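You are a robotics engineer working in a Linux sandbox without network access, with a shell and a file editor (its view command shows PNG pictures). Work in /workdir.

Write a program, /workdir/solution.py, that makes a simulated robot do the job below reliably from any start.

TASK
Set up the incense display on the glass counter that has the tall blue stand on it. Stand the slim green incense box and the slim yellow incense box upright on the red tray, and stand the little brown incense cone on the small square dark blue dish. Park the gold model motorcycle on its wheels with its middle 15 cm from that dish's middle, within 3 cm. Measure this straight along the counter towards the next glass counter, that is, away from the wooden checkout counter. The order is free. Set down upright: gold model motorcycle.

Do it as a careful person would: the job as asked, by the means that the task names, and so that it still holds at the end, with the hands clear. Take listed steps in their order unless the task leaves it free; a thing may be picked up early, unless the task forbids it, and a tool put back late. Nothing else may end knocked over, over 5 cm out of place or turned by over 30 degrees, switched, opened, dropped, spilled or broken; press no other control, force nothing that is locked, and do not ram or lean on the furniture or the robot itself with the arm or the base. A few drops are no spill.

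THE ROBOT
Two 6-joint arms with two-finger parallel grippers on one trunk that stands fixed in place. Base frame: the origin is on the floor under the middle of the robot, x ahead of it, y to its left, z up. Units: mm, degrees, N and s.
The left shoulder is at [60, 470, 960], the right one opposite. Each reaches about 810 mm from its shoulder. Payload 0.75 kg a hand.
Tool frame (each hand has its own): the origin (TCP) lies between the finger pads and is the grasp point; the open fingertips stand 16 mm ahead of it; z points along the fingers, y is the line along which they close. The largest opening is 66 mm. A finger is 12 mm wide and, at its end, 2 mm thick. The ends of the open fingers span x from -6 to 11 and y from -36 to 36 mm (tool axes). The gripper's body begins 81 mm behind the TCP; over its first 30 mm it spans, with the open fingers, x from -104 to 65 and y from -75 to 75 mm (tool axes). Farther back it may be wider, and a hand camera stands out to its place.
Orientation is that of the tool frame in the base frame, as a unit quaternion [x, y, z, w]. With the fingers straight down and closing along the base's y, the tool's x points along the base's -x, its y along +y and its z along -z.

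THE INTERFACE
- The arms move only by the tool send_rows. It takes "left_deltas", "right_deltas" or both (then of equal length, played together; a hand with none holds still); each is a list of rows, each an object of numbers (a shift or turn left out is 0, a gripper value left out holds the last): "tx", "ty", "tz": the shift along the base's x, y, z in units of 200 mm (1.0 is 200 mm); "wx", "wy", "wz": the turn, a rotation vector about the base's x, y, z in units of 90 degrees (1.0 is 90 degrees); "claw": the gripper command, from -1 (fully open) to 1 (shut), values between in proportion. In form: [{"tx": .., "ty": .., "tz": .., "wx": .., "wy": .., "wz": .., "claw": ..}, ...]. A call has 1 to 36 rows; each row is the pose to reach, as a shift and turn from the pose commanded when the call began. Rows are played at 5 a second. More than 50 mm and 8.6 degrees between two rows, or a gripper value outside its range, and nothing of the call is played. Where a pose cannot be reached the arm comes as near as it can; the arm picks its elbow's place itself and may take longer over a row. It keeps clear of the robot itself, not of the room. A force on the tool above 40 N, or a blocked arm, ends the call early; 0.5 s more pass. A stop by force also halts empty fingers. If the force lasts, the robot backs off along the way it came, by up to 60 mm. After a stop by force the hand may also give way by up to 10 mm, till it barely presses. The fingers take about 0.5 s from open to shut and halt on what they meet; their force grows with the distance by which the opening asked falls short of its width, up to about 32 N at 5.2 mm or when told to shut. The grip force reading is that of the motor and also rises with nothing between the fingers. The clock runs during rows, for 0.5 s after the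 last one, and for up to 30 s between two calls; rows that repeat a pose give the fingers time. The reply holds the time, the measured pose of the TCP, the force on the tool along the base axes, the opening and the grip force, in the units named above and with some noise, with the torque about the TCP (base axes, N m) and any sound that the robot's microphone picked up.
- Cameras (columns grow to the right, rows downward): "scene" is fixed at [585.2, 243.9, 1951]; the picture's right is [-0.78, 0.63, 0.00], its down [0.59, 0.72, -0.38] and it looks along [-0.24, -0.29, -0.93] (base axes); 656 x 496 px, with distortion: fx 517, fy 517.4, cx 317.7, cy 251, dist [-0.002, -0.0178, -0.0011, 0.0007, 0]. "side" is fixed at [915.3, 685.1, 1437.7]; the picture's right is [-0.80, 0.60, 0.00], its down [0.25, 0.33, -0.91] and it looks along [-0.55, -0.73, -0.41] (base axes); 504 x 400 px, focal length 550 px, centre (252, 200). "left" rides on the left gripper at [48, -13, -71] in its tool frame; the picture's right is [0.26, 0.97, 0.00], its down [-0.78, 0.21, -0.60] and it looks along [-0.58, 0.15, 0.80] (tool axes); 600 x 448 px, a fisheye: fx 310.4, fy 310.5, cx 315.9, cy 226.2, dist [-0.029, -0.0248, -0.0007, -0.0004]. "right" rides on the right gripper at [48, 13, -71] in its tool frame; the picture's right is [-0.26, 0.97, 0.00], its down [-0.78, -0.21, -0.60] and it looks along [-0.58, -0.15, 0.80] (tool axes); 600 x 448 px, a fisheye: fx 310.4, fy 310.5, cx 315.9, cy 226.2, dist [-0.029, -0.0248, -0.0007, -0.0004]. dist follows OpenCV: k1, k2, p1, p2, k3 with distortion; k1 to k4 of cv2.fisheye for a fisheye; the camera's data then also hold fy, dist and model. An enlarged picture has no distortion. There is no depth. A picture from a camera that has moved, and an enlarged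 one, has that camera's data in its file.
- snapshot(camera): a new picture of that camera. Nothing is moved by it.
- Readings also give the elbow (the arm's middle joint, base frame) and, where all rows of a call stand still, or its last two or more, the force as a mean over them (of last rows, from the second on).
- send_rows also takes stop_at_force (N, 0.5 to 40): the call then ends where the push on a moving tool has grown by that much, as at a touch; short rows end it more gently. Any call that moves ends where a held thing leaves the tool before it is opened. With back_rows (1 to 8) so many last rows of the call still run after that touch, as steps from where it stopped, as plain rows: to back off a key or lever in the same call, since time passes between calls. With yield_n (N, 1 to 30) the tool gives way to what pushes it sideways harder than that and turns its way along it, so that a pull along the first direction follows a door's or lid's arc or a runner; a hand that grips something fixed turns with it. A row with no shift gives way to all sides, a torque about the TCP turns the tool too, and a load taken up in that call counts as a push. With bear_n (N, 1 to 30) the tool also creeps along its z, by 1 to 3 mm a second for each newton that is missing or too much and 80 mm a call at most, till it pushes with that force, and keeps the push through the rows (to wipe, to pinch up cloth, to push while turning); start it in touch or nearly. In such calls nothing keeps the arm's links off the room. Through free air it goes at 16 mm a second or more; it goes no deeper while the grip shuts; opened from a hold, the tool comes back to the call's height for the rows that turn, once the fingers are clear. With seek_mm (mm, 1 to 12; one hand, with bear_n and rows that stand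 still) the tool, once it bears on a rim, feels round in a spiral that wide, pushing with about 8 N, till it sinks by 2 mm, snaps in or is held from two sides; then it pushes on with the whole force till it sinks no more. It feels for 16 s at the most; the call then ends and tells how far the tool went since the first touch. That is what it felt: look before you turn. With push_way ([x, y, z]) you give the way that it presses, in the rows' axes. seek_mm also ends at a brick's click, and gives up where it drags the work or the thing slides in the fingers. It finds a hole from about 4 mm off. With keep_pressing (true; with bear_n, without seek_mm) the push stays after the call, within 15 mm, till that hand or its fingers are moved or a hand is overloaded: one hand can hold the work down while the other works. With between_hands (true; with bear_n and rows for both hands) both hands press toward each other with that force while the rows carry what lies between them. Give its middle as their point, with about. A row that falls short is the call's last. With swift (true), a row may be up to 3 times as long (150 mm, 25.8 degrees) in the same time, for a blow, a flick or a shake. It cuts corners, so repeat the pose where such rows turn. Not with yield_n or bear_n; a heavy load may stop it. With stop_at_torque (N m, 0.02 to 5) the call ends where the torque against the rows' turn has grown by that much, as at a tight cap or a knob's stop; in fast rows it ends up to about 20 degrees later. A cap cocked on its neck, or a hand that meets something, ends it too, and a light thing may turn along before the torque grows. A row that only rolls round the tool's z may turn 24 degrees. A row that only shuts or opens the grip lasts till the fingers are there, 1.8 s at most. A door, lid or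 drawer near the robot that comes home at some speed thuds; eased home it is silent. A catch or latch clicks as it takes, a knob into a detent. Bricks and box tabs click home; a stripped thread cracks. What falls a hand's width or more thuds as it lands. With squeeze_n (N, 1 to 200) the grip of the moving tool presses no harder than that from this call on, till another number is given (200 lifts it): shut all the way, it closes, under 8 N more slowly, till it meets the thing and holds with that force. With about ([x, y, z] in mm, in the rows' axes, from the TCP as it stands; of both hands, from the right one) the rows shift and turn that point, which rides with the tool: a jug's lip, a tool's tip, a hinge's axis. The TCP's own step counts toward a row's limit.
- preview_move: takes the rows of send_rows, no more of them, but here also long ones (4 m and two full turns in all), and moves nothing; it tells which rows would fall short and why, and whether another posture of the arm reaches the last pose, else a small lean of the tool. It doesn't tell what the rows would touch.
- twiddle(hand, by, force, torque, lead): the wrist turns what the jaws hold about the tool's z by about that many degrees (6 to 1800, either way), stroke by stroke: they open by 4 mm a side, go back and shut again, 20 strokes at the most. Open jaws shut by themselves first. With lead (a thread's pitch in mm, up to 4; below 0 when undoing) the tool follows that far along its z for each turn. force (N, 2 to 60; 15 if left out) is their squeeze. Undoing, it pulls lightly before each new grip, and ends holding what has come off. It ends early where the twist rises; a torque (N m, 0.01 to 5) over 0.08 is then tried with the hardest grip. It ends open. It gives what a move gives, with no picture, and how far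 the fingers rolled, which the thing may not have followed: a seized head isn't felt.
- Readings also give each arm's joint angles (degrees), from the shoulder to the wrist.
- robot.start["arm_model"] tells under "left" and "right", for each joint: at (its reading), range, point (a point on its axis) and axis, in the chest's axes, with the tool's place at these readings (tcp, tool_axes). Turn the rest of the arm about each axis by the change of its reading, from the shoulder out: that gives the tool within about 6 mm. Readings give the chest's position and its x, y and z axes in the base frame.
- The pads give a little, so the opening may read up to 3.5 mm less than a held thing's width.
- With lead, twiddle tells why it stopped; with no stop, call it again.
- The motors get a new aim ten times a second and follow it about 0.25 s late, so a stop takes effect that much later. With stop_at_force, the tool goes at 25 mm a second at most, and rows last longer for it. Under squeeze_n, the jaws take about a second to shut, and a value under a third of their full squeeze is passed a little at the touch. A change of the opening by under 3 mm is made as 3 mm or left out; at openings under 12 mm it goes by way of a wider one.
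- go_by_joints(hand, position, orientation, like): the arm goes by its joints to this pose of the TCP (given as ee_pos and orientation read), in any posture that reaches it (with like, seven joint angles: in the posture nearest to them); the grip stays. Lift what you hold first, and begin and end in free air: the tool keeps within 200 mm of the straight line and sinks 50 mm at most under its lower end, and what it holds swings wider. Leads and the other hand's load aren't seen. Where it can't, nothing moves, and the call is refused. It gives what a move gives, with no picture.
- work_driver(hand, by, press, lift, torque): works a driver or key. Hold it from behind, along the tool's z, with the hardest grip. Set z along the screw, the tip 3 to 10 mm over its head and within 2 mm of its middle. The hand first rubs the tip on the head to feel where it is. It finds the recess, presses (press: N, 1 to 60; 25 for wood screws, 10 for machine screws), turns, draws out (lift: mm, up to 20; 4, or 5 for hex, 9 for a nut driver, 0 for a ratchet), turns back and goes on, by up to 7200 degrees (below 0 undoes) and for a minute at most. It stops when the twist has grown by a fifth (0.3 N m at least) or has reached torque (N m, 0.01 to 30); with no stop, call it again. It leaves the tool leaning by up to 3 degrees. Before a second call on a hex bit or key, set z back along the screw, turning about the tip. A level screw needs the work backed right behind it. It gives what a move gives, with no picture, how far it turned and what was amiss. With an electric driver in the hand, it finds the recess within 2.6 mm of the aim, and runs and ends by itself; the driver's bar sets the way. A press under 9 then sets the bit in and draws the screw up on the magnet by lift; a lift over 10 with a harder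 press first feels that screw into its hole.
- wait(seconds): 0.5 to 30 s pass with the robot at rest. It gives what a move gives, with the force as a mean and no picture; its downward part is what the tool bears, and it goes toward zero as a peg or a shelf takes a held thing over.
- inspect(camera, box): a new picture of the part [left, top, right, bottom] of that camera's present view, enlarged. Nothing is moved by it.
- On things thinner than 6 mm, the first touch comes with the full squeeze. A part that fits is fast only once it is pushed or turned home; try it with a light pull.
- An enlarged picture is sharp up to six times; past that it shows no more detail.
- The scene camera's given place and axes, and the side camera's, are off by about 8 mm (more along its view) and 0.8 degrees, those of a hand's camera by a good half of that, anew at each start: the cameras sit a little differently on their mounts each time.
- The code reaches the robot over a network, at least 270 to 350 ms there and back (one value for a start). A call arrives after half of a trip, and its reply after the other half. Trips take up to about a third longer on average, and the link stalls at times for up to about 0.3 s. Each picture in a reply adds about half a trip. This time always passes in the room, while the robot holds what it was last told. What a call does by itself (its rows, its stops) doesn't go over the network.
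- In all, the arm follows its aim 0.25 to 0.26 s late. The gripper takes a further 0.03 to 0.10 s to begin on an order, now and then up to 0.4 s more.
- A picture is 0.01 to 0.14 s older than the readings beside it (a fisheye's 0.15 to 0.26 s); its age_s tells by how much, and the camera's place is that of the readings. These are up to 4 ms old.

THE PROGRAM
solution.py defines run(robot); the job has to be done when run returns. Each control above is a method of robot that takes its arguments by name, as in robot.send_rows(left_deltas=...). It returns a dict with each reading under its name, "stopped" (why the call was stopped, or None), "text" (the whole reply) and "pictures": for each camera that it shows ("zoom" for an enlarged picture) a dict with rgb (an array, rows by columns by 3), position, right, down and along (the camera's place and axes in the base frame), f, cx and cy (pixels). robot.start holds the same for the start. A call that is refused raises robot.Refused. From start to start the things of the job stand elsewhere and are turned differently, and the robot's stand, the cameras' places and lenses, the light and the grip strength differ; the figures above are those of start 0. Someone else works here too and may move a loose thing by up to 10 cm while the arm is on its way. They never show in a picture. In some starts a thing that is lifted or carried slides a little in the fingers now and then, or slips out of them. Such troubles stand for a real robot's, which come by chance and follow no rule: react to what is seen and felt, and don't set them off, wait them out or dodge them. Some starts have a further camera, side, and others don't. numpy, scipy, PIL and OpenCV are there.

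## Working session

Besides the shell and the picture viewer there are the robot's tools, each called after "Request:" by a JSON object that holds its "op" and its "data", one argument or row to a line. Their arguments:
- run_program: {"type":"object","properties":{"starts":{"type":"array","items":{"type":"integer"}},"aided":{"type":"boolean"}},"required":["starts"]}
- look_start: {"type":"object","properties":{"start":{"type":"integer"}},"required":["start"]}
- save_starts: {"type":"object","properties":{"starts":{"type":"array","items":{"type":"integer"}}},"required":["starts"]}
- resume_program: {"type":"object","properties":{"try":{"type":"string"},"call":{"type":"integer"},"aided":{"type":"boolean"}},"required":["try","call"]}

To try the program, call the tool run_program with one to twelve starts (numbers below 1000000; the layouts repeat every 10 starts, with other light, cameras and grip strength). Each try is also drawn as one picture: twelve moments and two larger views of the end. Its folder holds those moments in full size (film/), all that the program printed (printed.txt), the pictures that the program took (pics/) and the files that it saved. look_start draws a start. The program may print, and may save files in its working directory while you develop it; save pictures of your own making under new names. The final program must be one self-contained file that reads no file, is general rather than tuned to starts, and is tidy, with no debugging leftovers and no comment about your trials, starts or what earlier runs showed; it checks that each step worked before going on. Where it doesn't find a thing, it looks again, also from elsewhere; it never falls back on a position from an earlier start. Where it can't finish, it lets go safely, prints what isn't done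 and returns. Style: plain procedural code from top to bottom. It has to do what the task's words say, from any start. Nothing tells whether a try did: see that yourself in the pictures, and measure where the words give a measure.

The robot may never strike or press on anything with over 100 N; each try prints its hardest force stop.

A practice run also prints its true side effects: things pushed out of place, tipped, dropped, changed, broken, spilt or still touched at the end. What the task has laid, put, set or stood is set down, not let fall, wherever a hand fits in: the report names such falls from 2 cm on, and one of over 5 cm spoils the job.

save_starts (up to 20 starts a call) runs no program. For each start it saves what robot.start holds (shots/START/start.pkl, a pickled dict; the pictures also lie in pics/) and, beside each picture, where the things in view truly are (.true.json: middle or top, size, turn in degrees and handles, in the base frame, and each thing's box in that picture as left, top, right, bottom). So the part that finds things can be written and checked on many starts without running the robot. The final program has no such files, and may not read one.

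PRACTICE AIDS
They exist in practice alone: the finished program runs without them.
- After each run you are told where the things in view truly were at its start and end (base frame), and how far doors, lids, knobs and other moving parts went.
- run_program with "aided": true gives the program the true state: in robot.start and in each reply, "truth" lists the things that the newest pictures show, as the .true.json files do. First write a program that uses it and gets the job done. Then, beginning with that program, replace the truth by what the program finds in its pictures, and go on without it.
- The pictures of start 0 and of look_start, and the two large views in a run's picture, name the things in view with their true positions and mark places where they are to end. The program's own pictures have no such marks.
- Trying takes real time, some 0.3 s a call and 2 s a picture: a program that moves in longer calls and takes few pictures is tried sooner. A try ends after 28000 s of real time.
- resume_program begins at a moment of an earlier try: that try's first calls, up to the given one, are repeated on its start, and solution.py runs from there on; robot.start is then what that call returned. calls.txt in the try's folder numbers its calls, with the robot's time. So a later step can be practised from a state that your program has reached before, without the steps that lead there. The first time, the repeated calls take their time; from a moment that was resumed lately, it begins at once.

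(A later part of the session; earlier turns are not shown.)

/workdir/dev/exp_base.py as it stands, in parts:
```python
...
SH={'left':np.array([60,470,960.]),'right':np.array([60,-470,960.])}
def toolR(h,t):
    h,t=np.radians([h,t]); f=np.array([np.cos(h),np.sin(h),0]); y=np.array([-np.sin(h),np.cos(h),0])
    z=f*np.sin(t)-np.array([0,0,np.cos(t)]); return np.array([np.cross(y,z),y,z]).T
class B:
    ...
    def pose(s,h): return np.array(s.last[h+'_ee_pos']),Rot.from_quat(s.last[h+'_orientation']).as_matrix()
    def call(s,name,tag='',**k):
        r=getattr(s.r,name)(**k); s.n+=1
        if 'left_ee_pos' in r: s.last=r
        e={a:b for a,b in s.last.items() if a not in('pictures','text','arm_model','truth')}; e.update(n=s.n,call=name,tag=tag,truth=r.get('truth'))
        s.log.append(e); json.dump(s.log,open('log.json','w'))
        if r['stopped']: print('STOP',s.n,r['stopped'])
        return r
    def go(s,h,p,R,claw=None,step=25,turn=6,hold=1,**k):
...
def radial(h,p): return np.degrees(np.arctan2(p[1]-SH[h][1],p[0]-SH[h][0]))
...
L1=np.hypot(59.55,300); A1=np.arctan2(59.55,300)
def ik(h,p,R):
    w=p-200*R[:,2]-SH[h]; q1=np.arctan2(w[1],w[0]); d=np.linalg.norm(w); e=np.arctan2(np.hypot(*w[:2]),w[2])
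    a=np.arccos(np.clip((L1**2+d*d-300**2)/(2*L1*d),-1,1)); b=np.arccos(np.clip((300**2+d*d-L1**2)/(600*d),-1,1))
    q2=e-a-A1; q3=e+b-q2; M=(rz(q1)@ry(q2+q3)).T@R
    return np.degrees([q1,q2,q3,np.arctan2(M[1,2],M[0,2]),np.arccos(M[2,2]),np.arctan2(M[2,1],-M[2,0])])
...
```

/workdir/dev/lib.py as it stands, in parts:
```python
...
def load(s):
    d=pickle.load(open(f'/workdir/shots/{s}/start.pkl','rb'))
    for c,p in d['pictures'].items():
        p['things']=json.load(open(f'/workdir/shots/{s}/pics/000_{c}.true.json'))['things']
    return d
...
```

```bash
cd /workdir && cat dev/exp_base.py && cat dev/manh.py && cat dev/kin.py && cat solution.py | tail -40
```

```text
import numpy as np, json, time
from scipy.spatial.transform import Rotation as Rot
np.set_printoptions(precision=1,suppress=True,linewidth=170)
SH={'left':np.array([60,470,960.]),'right':np.array([60,-470,960.])}
def toolR(h,t):
    h,t=np.radians([h,t]); f=np.array([np.cos(h),np.sin(h),0]); y=np.array([-np.sin(h),np.cos(h),0])
    z=f*np.sin(t)-np.array([0,0,np.cos(t)]); return np.array([np.cross(y,z),y,z]).T
class B:
    def __init__(s,robot):
        s.r=robot; s.last=robot.start; s.n=0; s.log=[]
        s.cmd={h:s.pose(h) for h in SH}
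    def pose(s,h): return np.array(s.last[h+'_ee_pos']),Rot.from_quat(s.last[h+'_orientation']).as_matrix()
    def call(s,name,tag='',**k):
        r=getattr(s.r,name)(**k); s.n+=1
        if 'left_ee_pos' in r: s.last=r
        e={a:b for a,b in s.last.items() if a not in('pictures','text','arm_model','truth')}; e.update(n=s.n,call=name,tag=tag,truth=r.get('truth'))
        s.log.append(e); json.dump(s.log,open('log.json','w'))
        if r['stopped']: print('STOP',s.n,r['stopped'])
        return r
    def go(s,h,p,R,claw=None,step=25,turn=6,hold=1,**k):
        p0,R0=s.cmd[h]; d=np.array(p)-p0; w=Rot.from_matrix(R@R0.T).as_rotvec(degrees=True)
        n=int(min(35,max(1,np.ceil(np.linalg.norm(d)/step),np.ceil(np.linalg.norm(w)/turn))))
        rows=[]
        for i in list(range(1,n+1))+[n]*hold:
            a=i/n; row=dict(zip(['tx','ty','tz','wx','wy','wz'],map(float,np.r_[d*a/200,w*a/90])))
            if claw is not None: row['claw']=claw
            rows.append(row)
        r=s.call('send_rows',**{h+'_deltas':rows},**k); s.cmd[h]=(np.array(p,float),R)
        a,b=s.pose(h)
        print(s.n,h,'to',np.array(p,float),'err',a-p,Rot.from_matrix(b@R.T).as_rotvec(degrees=True),'F',r[h+'_wrist_force'],'q',r[h+'_joint angles'],'w',r[h+'_grip_width'],r[h+'_grasp_force'])
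        return r
    def zoom(s,X,h,cam='scene'):
        p=s.r.start['pictures'][cam]; c=np.array([p['right'],p['down'],p['along']])@(np.array(X)-p['position'])
        u,v=p['f']*c[0]/c[2]+p['cx'],p['f']*c[1]/c[2]+p['cy']; H,W=p['rgb'].shape[:2]
        return s.call('inspect',camera=cam,box=[int(max(0,u-h)),int(max(0,v-h)),int(min(W,u+h)),int(min(H,v+h))])
def radial(h,p): return np.degrees(np.arctan2(p[1]-SH[h][1],p[0]-SH[h][0]))
def rz(a): c,s=np.cos(a),np.sin(a); return np.array([[c,-s,0],[s,c,0],[0,0,1]])
def ry(a): c,s=np.cos(a),np.sin(a); return np.array([[c,0,s],[0,1,0],[-s,0,c]])
L1=np.hypot(59.55,300); A1=np.arctan2(59.55,300)
def ik(h,p,R):
    w=p-200*R[:,2]-SH[h]; q1=np.arctan2(w[1],w[0]); d=np.linalg.norm(w); e=np.arctan2(np.hypot(*w[:2]),w[2])
    a=np.arccos(np.clip((L1**2+d*d-300**2)/(2*L1*d),-1,1)); b=np.arccos(np.clip((300**2+d*d-L1**2)/(600*d),-1,1))
    q2=e-a-A1; q3=e+b-q2; M=(rz(q1)@ry(q2+q3)).T@R
    return np.degrees([q1,q2,q3,np.arctan2(M[1,2],M[0,2]),np.arccos(M[2,2]),np.arctan2(M[2,1],-M[2,0])])
def fk(h,q):
    q=np.radians(q); R=rz(q[0])@ry(q[1]); p=SH[h]+R@[59.55,0,300]; R=R@ry(q[2]); p=p+R@[0,0,300]; R=R@rz(q[3])@ry(q[4])@rz(q[5]); return p+200*R[:,2],R
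from fit0 import *
def rays_cam(p,uv):
    a=(uv[:,0]-p['cx'])/p['f']; b=(uv[:,1]-p['cy'])/p.get('fy',p['f'])
    if p.get('model')=='fisheye':
        d=np.hypot(a,b)+1e-9; th=d.copy(); k=p['dist']
        for _ in range(12):
            t2=th*th; th=d/(1+t2*(k[0]+t2*(k[1]+t2*(k[2]+t2*k[3])))); th=np.minimum(th,1.5)
        return np.c_[a/d*np.sin(th),b/d*np.sin(th),np.cos(th)]
    X=np.c_[a,b,np.ones(len(a))]
    for _ in range(4):
        X[:,:2]+=(uv-proj_cam(p,X))/p['f']
    return X/np.linalg.norm(X,axis=1)[:,None]
def manhattan(p,R0=None,scales=(4,2.5,1.5,1,.7),ret=False):
    if R0 is None: R0=camRt(p)[0]
    g=cv2.cvtColor(p['rgb'],cv2.COLOR_RGB2GRAY)
    L=cv2.createLineSegmentDetector().detect(g)[0].reshape(-1,4).astype(float)
    ln=np.hypot(*(L[:,2:]-L[:,:2]).T); L=L[ln>12]; ln=ln[ln>12]
    a,b=rays_cam(p,L[:,:2]),rays_cam(p,L[:,2:]); n=np.cross(a,b); n/=np.linalg.norm(n,axis=1)[:,None]
    ok=(a[:,2]>.5)&(b[:,2]>.5); n,ln,L=n[ok],ln[ok],L[ok]
    R=R0.copy()
    for sc in scales:
        for it in range(3):
            N=n@R.T; A=np.abs(N); ax=A.argmin(1); r=N[np.arange(len(N)),ax]
            sg=np.radians(sc)*np.maximum(1,25/ln)
            w=np.minimum(ln,80)/(1+(r/sg)**2)**2*(np.sort(A,1)[:,1]>3*np.radians(sc))
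            J=np.cross(N,np.eye(3)[ax])
            H=(J*w[:,None]).T@J
            R=Rot.from_rotvec(-np.linalg.solve(H+np.eye(3)*2,J.T@(w*r))).as_matrix()@R
    if ret: return R,L,ax,w/np.minimum(ln,80)
    return R,np.linalg.eigvalsh(H)
if __name__=='__main__':
    from mont import mont
    ims=[]
    for c in ['scene','left','right']:
        E=[]
        for s in STARTS[:20]:
            d=load(s);p=d['pictures'][c];T=truth(s);prep(p)
            x,(R,t),n,med,sd=fitcam_ms(p,T)
            Rm,ev=manhattan(p); e=Rot.from_matrix(Rm@R.T).as_rotvec(degrees=True)
            if np.degrees(sd[:3]).max()<.45: E.append(e)
            if np.abs(e).max()>.6: print(c,s,np.degrees(x[:3]),e,ev,'sd %.1f'%np.degrees(sd[:3]).max())
            if s<2:
                _,L,ax,w=manhattan(p,ret=True); im=p['rgb'][...,::-1].copy()//2
                for l,a,ww in zip(L,ax,w):
                    cv2.line(im,tuple(l[:2].astype(int)),tuple(l[2:].astype(int)),[(0,0,255),(0,255,0),(255,128,0)][a] if ww>.3 else (150,150,150),1)
                ims.append(im)
        print(c,len(E),np.mean(E,0),np.std(E,0))
    mont(ims[1:5],2,None,'../v/a.png')
from lib import *
def fk(m,q):
    R=np.eye(3); t=np.zeros(3); pts=[]
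    for a,p,d in zip(m['axis'],m['point'],np.radians(np.array(q)-m['at'])):
        pts.append(R@np.array(p)+t)
        if not np.any(a): continue
        Q=Rot.from_rotvec(np.array(a)/np.linalg.norm(a)*d).as_matrix()
        t=t+R@(p-Q@p); R=R@Q
    return R@np.array(m['tcp'])+t+[0,0,960],R@np.array(m['tool_axes']).T,np.array(pts)+[0,0,960]
def toolR(h,t):
    h,t=np.radians([h,t]); f=np.array([np.cos(h),np.sin(h),0]); y=np.array([-np.sin(h),np.cos(h),0])
    z=f*np.sin(t)-np.array([0,0,np.cos(t)]); return np.array([np.cross(y,z),y,z]).T
def ik(m,p,R,q0):
    def res(q):
        a,b,_=fk(m,q); return np.r_[a-p,200*Rot.from_matrix(b@R.T).as_rotvec()]
    rg=np.array(m['range'],float); rg[2]=[-1e-3,1e-3]
    r=least_squares(res,np.clip(q0,rg[:,0]+1e-4,rg[:,1]-1e-4),bounds=rg.T)
    return r.x,np.linalg.norm(r.fun)
if __name__=='__main__':
    d=load(0); M=d['arm_model']
    for h in M:
        m=M[h]; p,R,pts=fk(m,np.zeros(7)); print(h,p,R,pts,sep='\n')
        for j in (0,1,3,4,5,6):
            q=np.zeros(7); q[j]=5; p2,R2,_=fk(m,q); print(j,Rot.from_matrix(R2@R.T).as_rotvec(degrees=True)/5)
    for s in (3,6,7,16):
        e=load(s)
        for h in M:
            p,R,_=fk(M[h],e[h+'_joint angles']); print(p-e[h+'_ee_pos'],Rot.from_matrix(R@Rot.from_quat(e[h+'_orientation']).as_matrix().T).as_rotvec(degrees=True))
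    m=M['right']
    for tilt in (0,30,45,60):
        for r in (300,365,450,550,620,680,720):
            q,e=ik(m,np.array([60+r,-470,1040]),toolR(0,tilt),[0,0,0,60,0,60,0]); print(tilt,r,q,round(e,1))
        s.log.append(e); json.dump(s.log,open('log.json','w'))
        if r['stopped']: print('STOP',s.n,r['stopped'])
        return r
    def go(s,h,p,R,claw=None,step=25,turn=6,hold=1,**k):
        p0,R0=s.cmd[h]; d=np.array(p)-p0; w=Rot.from_matrix(R@R0.T).as_rotvec(degrees=True)
        n=int(min(35,max(1,np.ceil(np.linalg.norm(d)/step),np.ceil(np.linalg.norm(w)/turn))))
        rows=[]
        for i in list(range(1,n+1))+[n]*hold:
            a=i/n; row=dict(zip(['tx','ty','tz','wx','wy','wz'],map(float,np.r_[d*a/200,w*a/90])))
            if claw is not None: row['claw']=claw
            rows.append(row)
        r=s.call('send_rows',**{h+'_deltas':rows},**k); s.cmd[h]=(np.array(p,float),R)
        a,b=s.pose(h)
        print(s.n,h,'to',np.array(p,float),'err',a-p,Rot.from_matrix(b@R.T).as_rotvec(degrees=True),'F',r[h+'_wrist_force'],'q',r[h+'_joint angles'],'w',r[h+'_grip_width'],r[h+'_grasp_force'])
        return r
    def zoom(s,X,h,cam='scene'):
        p=s.r.start['pictures'][cam]; c=np.array([p['right'],p['down'],p['along']])@(np.array(X)-p['position'])
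        u,v=p['f']*c[0]/c[2]+p['cx'],p['f']*c[1]/c[2]+p['cy']; H,W=p['rgb'].shape[:2]
        return s.call('inspect',camera=cam,box=[int(max(0,u-h)),int(max(0,v-h)),int(min(W,u+h)),int(min(H,v+h))])
def radial(h,p): return np.degrees(np.arctan2(p[1]-SH[h][1],p[0]-SH[h][0]))
def rz(a): c,s=np.cos(a),np.sin(a); return np.array([[c,-s,0],[s,c,0],[0,0,1]])
def ry(a): c,s=np.cos(a),np.sin(a); return np.array([[c,0,s],[0,1,0],[-s,0,c]])
L1=np.hypot(59.55,300); A1=np.arctan2(59.55,300)
def ik(h,p,R):
    w=p-200*R[:,2]-SH[h]; q1=np.arctan2(w[1],w[0]); d=np.linalg.norm(w); e=np.arctan2(np.hypot(*w[:2]),w[2])
    a=np.arccos(np.clip((L1**2+d*d-300**2)/(2*L1*d),-1,1)); b=np.arccos(np.clip((300**2+d*d-L1**2)/(600*d),-1,1))
    q2=e-a-A1; q3=e+b-q2; M=(rz(q1)@ry(q2+q3)).T@R
    return np.degrees([q1,q2,q3,np.arctan2(M[1,2],M[0,2]),np.arccos(M[2,2]),np.arctan2(M[2,1],-M[2,0])])
def fk(h,q):
    q=np.radians(q); R=rz(q[0])@ry(q[1]); p=SH[h]+R@[59.55,0,300]; R=R@ry(q[2]); p=p+R@[0,0,300]; R=R@rz(q[3])@ry(q[4])@rz(q[5]); return p+200*R[:,2],R
def run(robot):
    b=B(robot)
    import io,contextlib
    with contextlib.redirect_stdout(io.StringIO()):
      b.go('left',[280,400,1140],toolR(-15,0))
      for h,sg in (('right',1),('left',-1)):
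        for w in (66,44,22,0):
          for (x,y,z,dh,t) in [(400,-130,1150,-20,20),(400,-130,1150,0,35),(400,-130,1150,-10,10)]:
            p=np.array([x,y*sg,z],float); b.go(h,p,toolR(radial(h,p)+dh*sg,t),claw=1-w/33,hold=2); b.call('snapshot',camera=h,tag=h)
        b.go(h,[280,-330*sg,1170],toolR(15*sg,0),claw=-1)
```

View /workdir/start0/pics/000_scene.png

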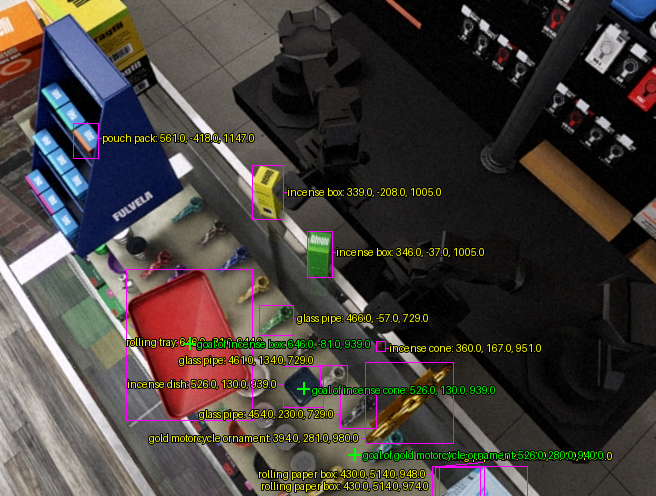

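View /workdir/v/a.png

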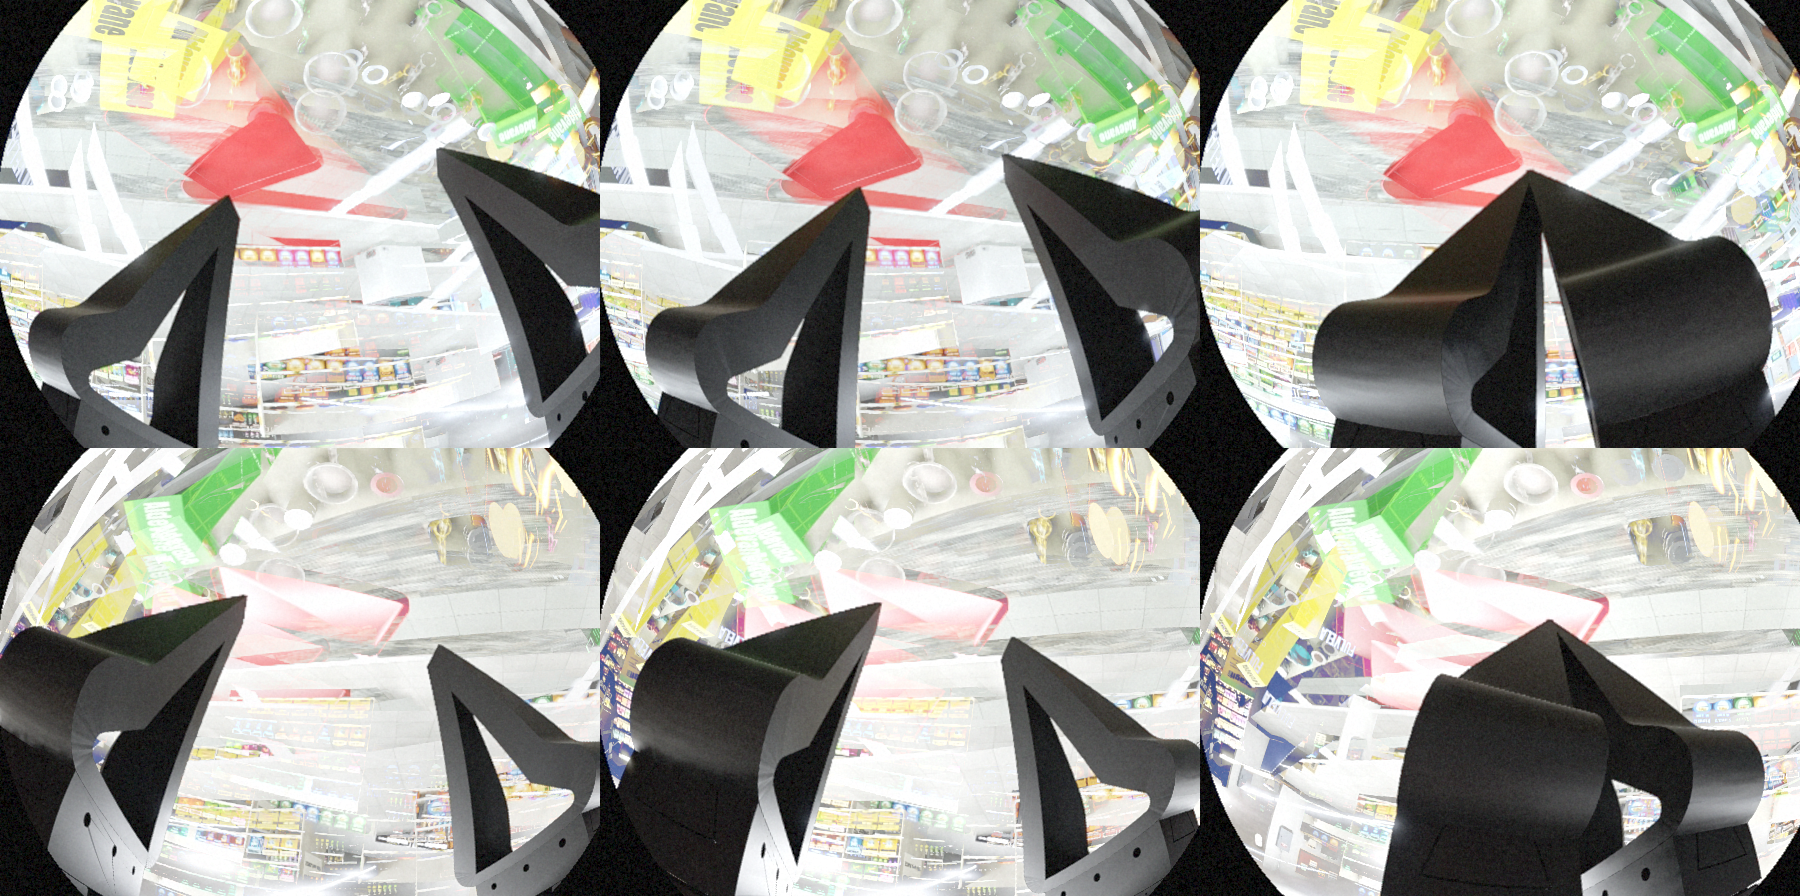

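View /workdir/start0/pics/000_side.png

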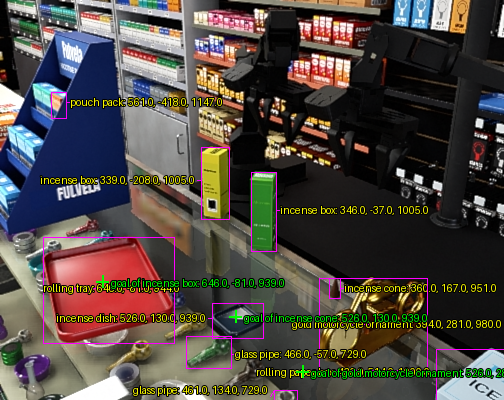

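```bash
cd /workdir && cat dev/a2.py && cat dev/f1.py && cat dev/mont.py && ls runs/002_start0/pics | head -80 && python3 -c "
import json
d=json.load(open('shots/0/pics/000_scene.true.json'))
for t in d['things']: print(t)
"
```

```text
from lib import *
from kin import fk
import sys
M=load(0)['arm_model']
for run in sys.argv[1:]:
  D=pickle.load(open(f'../v/{run}.pkl','rb'))
  for h in ('right','left'):
    d=[o for o in D if o[0]==h and o[4][3:].max()<2.4]
    for mode in ('joints+cam','joints+cam+base','joints+cam+sag'):
        def res(x,raw=False):
            o=[]
            for _,e,xx,ex,sd in d:
                q=np.array(e[h+'_joint angles']); p0,R0,pts=fk(M[h],q); dq=np.insert(x[:6],2,0)
                if 'sag' in mode:
                    rad=lambda a,b: np.hypot(*(b-pts[1])[:2])-np.hypot(*(a-pts[1])[:2])
                    dq[1]+=x[12]*(rad(pts[1],pts[5])-400)/300; dq[3]+=x[13]*(rad(pts[3],pts[5])-280)/300;  dq[5]+=x[14]*(rad(pts[5],p0)-100)/200
                p1,R1,_=fk(M[h],q+dq)
                p1=p1+R1@x[6:9]; R1=R1@Rot.from_rotvec(x[9:12],degrees=True).as_matrix()
                if 'base' in mode:
                    Q=Rot.from_rotvec(x[12:15],degrees=True).as_matrix(); p1=Q@(p1-pts[1])+pts[1]+x[15:18]; R1=Q@R1
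                o.append(np.r_[(Rot.from_matrix(R1@R0.T).as_rotvec(degrees=True)-np.degrees(xx[:3]))/.2,(p1-p0-ex)/1.])
            if raw: return np.array(o)*[.2,.2,.2,1,1,1]
            return np.r_[np.ravel(o),x[:6]/3,x[6:9]/5,x[9:12]/.5,x[12:15]/2,x[15:]/10]
        r=least_squares(res,np.zeros(18)); print(run,h,mode,len(d),r.x.round(1),'rms',res(r.x,True).std(0))
from fit0 import *
from mont import mont
run='006_start2'; log=json.load(open(f'../runs/{run}/log.json'))
ims=[];D={}
for h in ('right','left'):
    fs=sorted(glob.glob(f'../runs/{run}/pics/*_{h}.png'))[1:]; es=[e for e in log if e['tag']==h]
    print([(e[h+'_grip_width'],e[h+'_grasp_force']) for e in es])
    for k in range(4):
        a=np.max([cv2.imread(f) for f in fs[3*k:3*k+3]],0); D[h,k]=a
        if k!=2: ims.append((255*(a/255)**.6).astype(np.uint8))
mont(ims,3,None,'../v/a.png'); pickle.dump(D,open('../v/fing.pkl','wb'))
import sys,cv2,numpy as np
def mont(ims,cols,w=None,out=None):
    ims=[cv2.imread(i) if isinstance(i,str) else i for i in ims]
    if w: ims=[cv2.resize(i,(w,int(round(i.shape[0]*w/i.shape[1]))),interpolation=cv2.INTER_AREA if w<i.shape[1] else cv2.INTER_CUBIC) for i in ims]
    H=max(i.shape[0] for i in ims); W=max(i.shape[1] for i in ims)
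    ims=[cv2.copyMakeBorder(i,0,H-i.shape[0],0,W-i.shape[1],cv2.BORDER_CONSTANT) for i in ims]
    while len(ims)%cols: ims.append(np.zeros_like(ims[0]))
    m=np.vstack([np.hstack(ims[i:i+cols]) for i in range(0,len(ims),cols)])
    if out: cv2.imwrite(out,m)
    return m
if __name__=='__main__':
    mont(sys.argv[4:],int(sys.argv[2]),int(sys.argv[3]) or None,sys.argv[1])
000_left.json
000_left.png
000_right.json
000_right.png
000_scene.json
000_scene.png
000_side.json
000_side.png
001_zoom.json
001_zoom.png
002_zoom.json
002_zoom.png
003_zoom.json
003_zoom.png
004_zoom.json
004_zoom.png
005_zoom.json
005_zoom.png
006_zoom.json
006_zoom.png
007_zoom.json
007_zoom.png
008_zoom.json
008_zoom.png
012_left.json
012_left.png
{'name': 'incense box', 'centre': [339.0, -208.0, 1005.0], 'size': [40.0, 40.0, 140.0], 'yaw': 29.0, 'tilt': 0, 'foot_top_z': [935.0, 1075.0], 'box': [252, 165, 283, 219]}
{'name': 'rolling tray', 'top': [646.0, -81.0, 939.0], 'size': [254.0, 164.0], 'yaw': 77.0}
{'name': 'incense box', 'centre': [346.0, -37.0, 1005.0], 'size': [40.0, 40.0, 140.0], 'yaw': 131.0, 'tilt': 0, 'foot_top_z': [935.0, 1075.0], 'box': [307, 231, 332, 277]}
{'name': 'incense cone', 'centre': [360.0, 167.0, 951.0], 'size': [18.0, 18.0, 32.0], 'yaw': 28.0, 'tilt': 0, 'foot_top_z': [935.0, 967.0], 'box': [376, 341, 385, 351]}
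{'name': 'incense dish', 'top': [526.0, 130.0, 939.0], 'size': [50.0, 50.0], 'yaw': 180.0}
{'name': 'gold motorcycle ornament', 'centre': [394.0, 281.0, 980.0], 'size': [180.0, 40.0, 90.0], 'yaw': 180.0, 'tilt': 0, 'foot_top_z': [935.0, 1025.0], 'box': [365, 362, 453, 443]}
{'name': 'far case glass top', 'top': [595.0, -185.0, 935.0], 'size': [1690.0, 510.0], 'yaw': 90.0}
{'name': 'incense dish', 'centre': [526.0, 130.0, 939.0], 'size': [60.0, 60.0, 9.0], 'yaw': 180.0, 'tilt': 0, 'foot_top_z': [935.0, 944.0], 'box': [283, 366, 323, 407]}
{'name': 'rolling paper box', 'centre': [430.0, 514.0, 1000.0], 'size': [150.0, 110.0, 26.0], 'yaw': 92.0, 'tilt': 0, 'foot_top_z': [987.0, 1013.0], 'box': [439, 466, 527, 512]}
{'name': 'rolling paper box', 'centre': [430.0, 514.0, 974.0], 'size': [150.0, 110.0, 26.0], 'yaw': 90.0, 'tilt': 0, 'foot_top_z': [961.0, 987.0], 'box': [435, 467, 480, 512]}
{'name': 'rolling tray', 'centre': [646.0, -81.0, 944.0], 'size': [260.0, 170.0, 18.0], 'yaw': 77.0, 'tilt': 0, 'foot_top_z': [935.0, 953.0], 'box': [126, 269, 252, 420]}
{'name': 'rolling paper box', 'centre': [430.0, 514.0, 948.0], 'size': [150.0, 110.0, 26.0], 'yaw': 84.0, 'tilt': 0, 'foot_top_z': [935.0, 961.0], 'box': [432, 466, 484, 507]}
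{'name': 'glass pipe', 'centre': [461.0, 134.0, 729.0], 'size': [36.0, 94.0, 28.0], 'yaw': 86.0, 'tilt': 0, 'foot_top_z': [715.0, 743.0], 'box': [320, 365, 347, 389]}
{'name': 'glass pipe', 'centre': [454.0, 230.0, 729.0], 'size': [36.0, 94.0, 28.0], 'yaw': 89.0, 'tilt': 0, 'foot_top_z': [715.0, 743.0], 'box': [340, 394, 376, 428]}
{'name': 'pouch pack', 'centre': [561.0, -418.0, 1147.0], 'size': [55.0, 30.0, 72.0], 'yaw': 90.0, 'tilt': 0, 'foot_top_z': [1111.0, 1183.0], 'box': [73, 123, 98, 158]}
{'name': 'glass pipe', 'centre': [466.0, -57.0, 729.0], 'size': [36.0, 94.0, 28.0], 'yaw': 89.0, 'tilt': 0, 'foot_top_z': [715.0, 743.0], 'box': [259, 305, 293, 335]}
```

```bash
cd /workdir && python3 dev/mont.py v/a.png 4 450 runs/002_start0/pics/00[1-8]_zoom.png && cat runs/002_start0/pics/001_zoom.json && python3 -c "
import cv2;print(cv2.imread('runs/002_start0/pics/001_zoom.png').shape)"; cat dev/carve2.py; cat runs/006_start2/printed.txt | tail -30
```

```text
{"position": [585.2, 243.9, 1951.0], "right": [-0.7756, 0.6313, 0.0], "down": [0.5851, 0.7188, -0.3755], "along": [-0.2371, -0.2912, -0.9268], "f": 2348.8, "cx": -101.1, "cy": -450.0, "age_s": 0.058}(502, 656, 3)
from fit0 import *
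views=pickle.load(open('../v/views.pkl','rb'))
def slice_img(P,sel):
    acc=np.zeros(P.shape[:2]+(3,)); ms=np.zeros(P.shape[:2]); n=np.zeros(P.shape[:2])
    for p,R,t,b,m,c in views:
        if not sel(t-[b[0],b[1],975],c): continue
        u=proj(p,P.reshape(-1,3)+[b[0],b[1],935],R,t).reshape(P.shape[:2]+(2,))
        H,W=m.shape; ok=(u[...,0]>0)&(u[...,0]<W)&(u[...,1]>0)&(u[...,1]<H)
        im=samp(p['rgb'],u).astype(float)
        if c in('left','right'): ok&=im.max(2)>35
        acc+=im*ok[...,None]; ms+=samp(m.astype(np.float32),u)*ok; n+=ok
    return np.hstack([acc/np.maximum(n,1)[...,None],np.dstack([ms/np.maximum(n,1)*255]*3)])[...,::-1].astype(np.uint8).copy()
xs=np.arange(-100,100,.25); out=[]
X,Z=np.meshgrid(xs,np.arange(100,-10,-.25)); im=slice_img(np.dstack([X,0*X,Z]),lambda d,c:abs(d[1])/np.linalg.norm(d)>.5); out.append(im)
for z in (2,35,68):
    X,Y=np.meshgrid(xs,np.arange(30,-30,-.25)); out.append(slice_img(np.dstack([X,Y,0*X+z]),lambda d,c:True))
for im in out:
    for x in range(0,1600,80): cv2.line(im,(x,0),(x,im.shape[0]),(255,128,0),1)
    for y in range(0 if im.shape[0]>300 else 40,im.shape[0],80): cv2.line(im,(0,y),(1600,y),(255,128,0),1)
cv2.imwrite('../v/a.png',np.vstack(out))
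```

View /workdir/v/a.png

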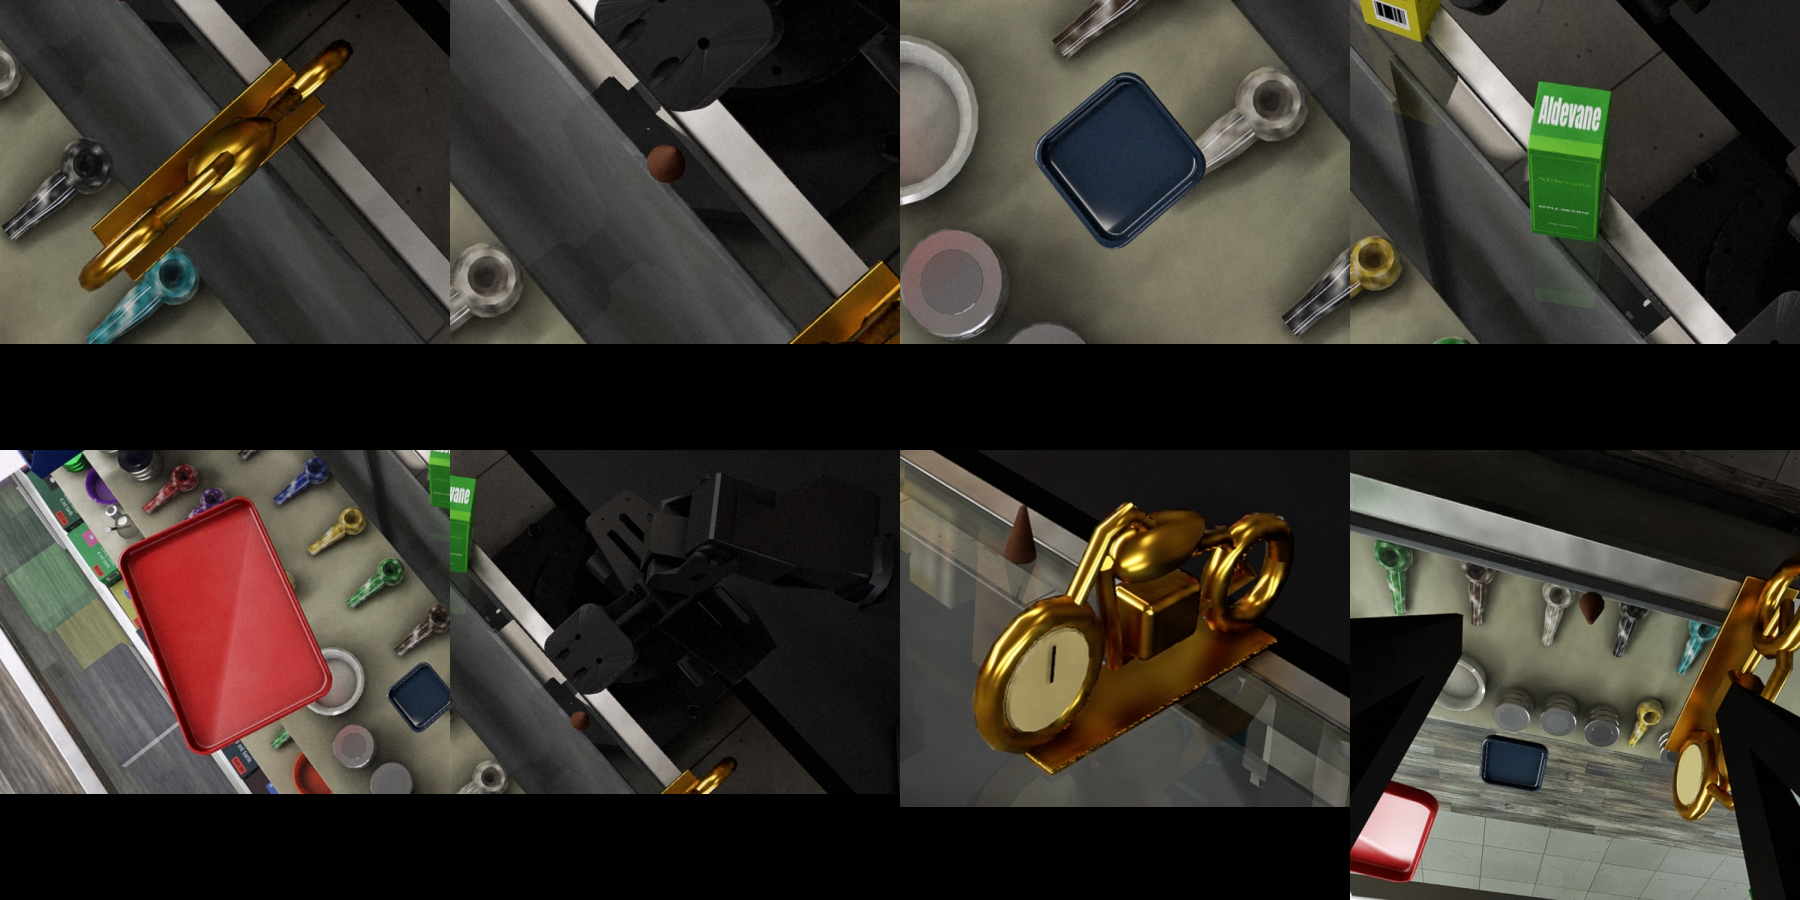

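```bash
cd /workdir && cat dev/exp_base.py > solution.py && cat >> solution.py <<'EOF'
def run(robot):
    b=B(robot); rng=np.random.default_rng(1); out=[]
    import io,contextlib
    with contextlib.redirect_stdout(io.StringIO()):
      for h,sg in (('right',1),('left',-1)):
        p,R=b.pose(h); r=p[:2]-SH[h][:2]; d=np.linalg.norm(r)
        b.go(h,np.r_[SH[h][:2]+r/d*min(d,380),p[2]],toolR(radial(h,p),15))
        b.go(h,[300,-400*sg,1170],toolR(15*sg,15))
      for h,sg in (('right',1),('left',-1)):
        a,r,z,t,dh=55,450,1170,30,0
        for i in range(70):
            while 1:
                if i%5==0: c=np.array([rng.uniform(50,65),rng.uniform(350,690),rng.uniform(1125,1180),rng.uniform(15,55),rng.uniform(-20,20)])
                else: c=np.array([a,r,z,t,dh])+rng.normal(size=5)*[.5,15,15,1,1]*rng.choice([.2,1,1])
                p=SH[h]+[c[1]*np.cos(np.radians(c[0])),sg*c[1]*np.sin(np.radians(c[0])),c[2]-960]; R=toolR(sg*c[0]+c[4],c[3]); q=ik(h,p,R)
                if 30<q[2]<150 and 20<q[4]<112 and c[2]>1120: break
            a,r,z,t,dh=c
            b.go(h,p,R,step=25 if i%5==0 else 8)
            out.append(dict(h=h,cmd=q.tolist(),meas=ik(h,*b.pose(h)).tolist(),q=b.last[h+'_joint angles'],F=b.last[h+'_wrist_force']))
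            if i%10==9:
                b.call('wait',seconds=1.5); out[-1]['later']=ik(h,*b.pose(h)).tolist()
        b.go(h,[300,-400*sg,1170],toolR(15*sg,15))
    json.dump(out,open('fr.json','w'))
EOF
```

```text
(no output)
```

Request:
{"op": "run_program", "data": {
  "starts": [0,3,16],
  "aided": true
}}

```text
start 0: the program ran to its end; ended at 296 s after 160 calls; force stops 0; side effects: none; picture: runs/007_start0/film.png
truly, at the start (base frame, mm): incense box middle [339.0, -208.0, 1005.0], turned 29.0 degrees; rolling tray top [646.0, -81.0, 939.0], turned 77.0 degrees; incense box middle [346.0, -37.0, 1005.0], turned 131.0 degrees; incense cone middle [360.0, 167.0, 951.0], turned 28.0 degrees; incense dish top [526.0, 130.0, 939.0], turned 180.0 degrees; gold motorcycle ornament middle [394.0, 281.0, 980.0], turned 180.0 degrees; far case glass top top [595.0, -185.0, 935.0], turned 90.0 degrees; incense dish middle [526.0, 130.0, 939.0], turned 180.0 degrees; rolling paper box middle [430.0, 514.0, 1000.0], turned 92.0 degrees; rolling paper box middle [430.0, 514.0, 974.0], turned 90.0 degrees; rolling tray middle [646.0, -81.0, 944.0], turned 77.0 degrees; rolling paper box middle [430.0, 514.0, 948.0], turned 84.0 degrees; glass pipe middle [461.0, 134.0, 729.0], turned 86.0 degrees; glass pipe middle [454.0, 230.0, 729.0], turned 89.0 degrees; pouch pack middle [561.0, -418.0, 1147.0], turned 90.0 degrees; glass pipe middle [466.0, -57.0, 729.0], turned 89.0 degrees
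truly, at the end (base frame, mm): incense box middle [339.0, -208.0, 1005.0], turned 29.0 degrees; rolling tray top [646.0, -81.0, 939.0], turned 77.0 degrees; incense box middle [346.0, -37.0, 1005.0], turned 131.0 degrees; incense cone middle [360.0, 167.0, 951.0], turned 28.0 degrees; incense dish top [526.0, 130.0, 939.0], turned 180.0 degrees; gold motorcycle ornament middle [394.0, 281.0, 980.0], turned 180.0 degrees; far case glass top top [595.0, -185.0, 935.0], turned 90.0 degrees; blue counter display middle [590.0, -470.0, 1110.0], turned 90.0 degrees; rolling paper box middle [430.0, 514.0, 1000.0], turned 92.0 degrees; pouch pack middle [561.0, -418.0, 1147.0], turned 90.0 degrees; rolling paper box middle [430.0, 514.0, 974.0], turned 90.0 degrees; pouch pack middle [562.0, -476.0, 1147.0], turned 90.0 degrees; rolling paper box middle [430.0, 514.0, 948.0], turned 84.0 degrees; pouch pack middle [561.0, -535.0, 1147.0], turned 90.0 degrees; pouch pack middle [627.0, -418.0, 1062.0], turned 90.0 degrees; pouch pack middle [627.0, -476.0, 1062.0], turned 90.0 degrees

start 3: the program ran to its end; ended at 283 s after 160 calls; force stops 0; side effects: none; picture: runs/007_start3/film.png
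truly, at the start (base frame, mm): incense box middle [384.0, -152.0, 1005.0], turned 59.0 degrees; rolling tray top [699.0, -127.0, 939.0], turned 158.0 degrees; incense box middle [364.0, 40.0, 1005.0], turned 27.0 degrees; incense cone middle [553.0, 90.0, 951.0], turned 152.0 degrees; incense dish top [636.0, 131.0, 939.0], turned -180.0 degrees; gold motorcycle ornament middle [446.0, 305.0, 980.0], turned -180.0 degrees; far case glass top top [595.0, -185.0, 935.0], turned 90.0 degrees; blue counter display middle [590.0, -470.0, 1110.0], turned 90.0 degrees; pouch pack middle [562.0, -476.0, 1147.0], turned 90.0 degrees; pouch pack middle [561.0, -418.0, 1147.0], turned 90.0 degrees; pouch pack middle [561.0, -534.0, 1147.0], turned 90.0 degrees; cone carton middle [410.0, -750.0, 1107.0], turned 92.0 degrees; pouch pack middle [627.0, -476.0, 1062.0], turned 90.0 degrees; cone carton middle [410.0, -750.0, 992.0], turned 92.0 degrees; pouch pack middle [627.0, -418.0, 1062.0], turned 90.0 degrees; pouch pack middle [629.0, -534.0, 1062.0], turned 90.0 degrees
truly, at the end (base frame, mm): incense box middle [384.0, -152.0, 1005.0], turned 59.0 degrees; rolling tray top [699.0, -127.0, 939.0], turned 158.0 degrees; incense box middle [364.0, 40.0, 1005.0], turned 27.0 degrees; incense cone middle [553.0, 90.0, 951.0], turned 152.0 degrees; incense dish top [636.0, 131.0, 939.0], turned -180.0 degrees; gold motorcycle ornament middle [446.0, 305.0, 980.0], turned -180.0 degrees; far case glass top top [595.0, -185.0, 935.0], turned 90.0 degrees; rolling paper box middle [430.0, 501.0, 1000.0], turned 92.0 degrees; blue counter display middle [590.0, -470.0, 1110.0], turned 90.0 degrees; rolling paper box middle [430.0, 501.0, 974.0], turned 90.0 degrees;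 pouch pack middle [561.0, -418.0, 1147.0], turned 90.0 degrees; pouch pack middle [562.0, -476.0, 1147.0], turned 90.0 degrees; rolling paper box middle [430.0, 501.0, 948.0], turned 84.0 degrees; pouch pack middle [561.0, -534.0, 1147.0], turned 90.0 degrees; pouch pack middle [627.0, -418.0, 1062.0], turned 90.0 degrees; pouch pack middle [627.0, -476.0, 1062.0], turned 90.0 degrees

start 16: the program ran to its end; ended at 292 s after 160 calls; force stops 0; side effects: none; picture: runs/007_start16/film.png
truly, at the start (base frame, mm): incense box middle [412.0, -374.0, 1005.0], turned -42.0 degrees; rolling tray top [701.0, -269.0, 939.0], turned 160.0 degrees; incense box middle [494.0, -264.0, 1005.0], turned -84.0 degrees; incense cone middle [517.0, -23.0, 951.0], turned 72.0 degrees; incense dish top [510.0, -102.0, 939.0], turned -180.0 degrees; gold motorcycle ornament middle [567.0, 113.0, 980.0], turned -180.0 degrees; far case glass top top [545.0, -335.0, 935.0], turned 90.0 degrees; incense dish middle [510.0, -102.0, 939.0], turned -180.0 degrees; rolling paper box middle [531.0, 280.0, 1000.0], turned 92.0 degrees; rolling paper box middle [531.0, 280.0, 974.0], turned 90.0 degrees; rolling paper box middle [531.0, 280.0, 948.0], turned 84.0 degrees; pouch pack middle [511.0, -568.0, 1147.0], turned 90.0 degrees; glass pipe middle [404.0, 80.0, 729.0], turned 89.0 degrees; glass pipe middle [416.0, -206.0, 729.0], turned 89.0 degrees; glass pipe middle [411.0, -15.0, 729.0], turned 86.0 degrees; glass pipe middle [412.0, -302.0, 729.0], turned 87.0 degrees
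truly, at the end (base frame, mm): incense box middle [412.0, -374.0, 1005.0], turned -42.0 degrees; rolling tray top [701.0, -269.0, 939.0], turned 160.0 degrees; incense box middle [494.0, -264.0, 1005.0], turned -84.0 degrees; incense cone middle [517.0, -23.0, 951.0], turned 72.0 degrees; incense dish top [510.0, -102.0, 939.0], turned -180.0 degrees; gold motorcycle ornament middle [567.0, 113.0, 980.0], turned -180.0 degrees; far case glass top top [545.0, -335.0, 935.0], turned 90.0 degrees; pouch pack middle [511.0, -568.0, 1147.0], turned 90.0 degrees; blue counter display middle [540.0, -620.0, 1110.0], turned 90.0 degrees; pouch pack middle [512.0, -626.0, 1147.0], turned 90.0 degrees; rolling paper box middle [531.0, 280.0, 1000.0], turned 92.0 degrees; rolling paper box middle [531.0, 280.0, 974.0], turned 90.0 degrees; lighter carton middle [400.0, 700.0, 1065.0], turned 110.0 degrees; pouch pack middle [577.0, -568.0, 1062.0], turned 90.0 degrees; rolling paper box middle [531.0, 280.0, 948.0], turned 84.0 degrees; pouch pack middle [511.0, -684.0, 1147.0], turned 90.0 degrees
```

```bash
cd /workdir/dev && cat > fr.py <<'EOF'
import json,numpy as np,cv2,sys
from exp_base import *
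np.set_printoptions(precision=2,suppress=True,linewidth=170)
img=np.full((1200,1800,3),255,np.uint8)
for si,s in enumerate((0,3,16)):
  D=json.load(open(f'../runs/007_start{s}/fr.json'))
  for hi,h in enumerate(('right','left')):
    d=[e for e in D if e['h']==h]; C=np.array([e['cmd'] for e in d]); M=np.array([e['meas'] for e in d])
    print(s,h,'ik-read',np.std(np.abs(M)-np.abs(np.delete([e['q'] for e in d],2,1)),0),'creep',np.abs([np.array(e['later'])-e['meas'] for e in d if 'later' in e]).max(0))
    q=np.radians(M); re=L1*np.sin(q[:,1]+A1); rf=300*np.sin(q[:,1]+q[:,2]); rt=200*np.sin(q[:,1]+q[:,2]+q[:,4])
    X=[re+rf,re+rf,rf,rt,rt,rt]
    dm=np.diff(M,axis=0); off=(C-M)[1:]
    for j in range(6):
        x0,y0=(j%3)*600,(j//3)*600
        for a,b,c in zip(X[j][1:],off[:,j],dm[:,j]):
            if abs(c)<.15: continue
            sc=[600,100,200,300,300,300][j]
            col=[(255,0,0),(0,160,0),(0,0,255),(200,0,200),(0,160,200),(0,0,0)][si*2+hi]
            P=(int(x0+a*[.95,.95,1.8,2.8,2.8,2.8][j]),int(y0+300-b*sc))
            cv2.circle(img,P,4 if abs(c)>2 else 2,col,-1 if c>0 else 1)
        cv2.line(img,(x0,y0+300),(x0+600,y0+300),(0,0,0),1); cv2.rectangle(img,(x0,y0),(x0+600,y0+600),(0,0,0),1)
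        cv2.line(img,(x0,y0+300-sc//2),(x0+600,y0+300-sc//2),(200,200,200),1);cv2.line(img,(x0,y0+300+sc//2),(x0+600,y0+300+sc//2),(200,200,200),1)
cv2.imwrite('../v/a.png',img)
EOF
python3 fr.py
```

```text
0 right ik-read [0.05 0.07 0.11 0.12 0.1  0.14] creep [0.02 0.03 0.05 0.03 0.07 0.04]
0 left ik-read [0.04 0.06 0.09 0.07 0.09 0.09] creep [0.03 0.09 0.1  0.08 0.1  0.03]
3 right ik-read [0.05 0.07 0.09 0.1  0.09 0.11] creep [0.08 0.25 0.51 0.17 0.39 0.13]
3 left ik-read [0.05 0.06 0.08 0.09 0.07 0.1 ] creep [0.01 0.03 0.03 0.   0.02 0.01]
16 right ik-read [0.04 0.06 0.08 0.08 0.08 0.1 ] creep [0.05 0.1  0.2  0.12 0.1  0.08]
16 left ik-read [0.05 0.05 0.08 0.09 0.08 0.1 ] creep [0.05 0.22 0.3  0.15 0.1  0.11]
```

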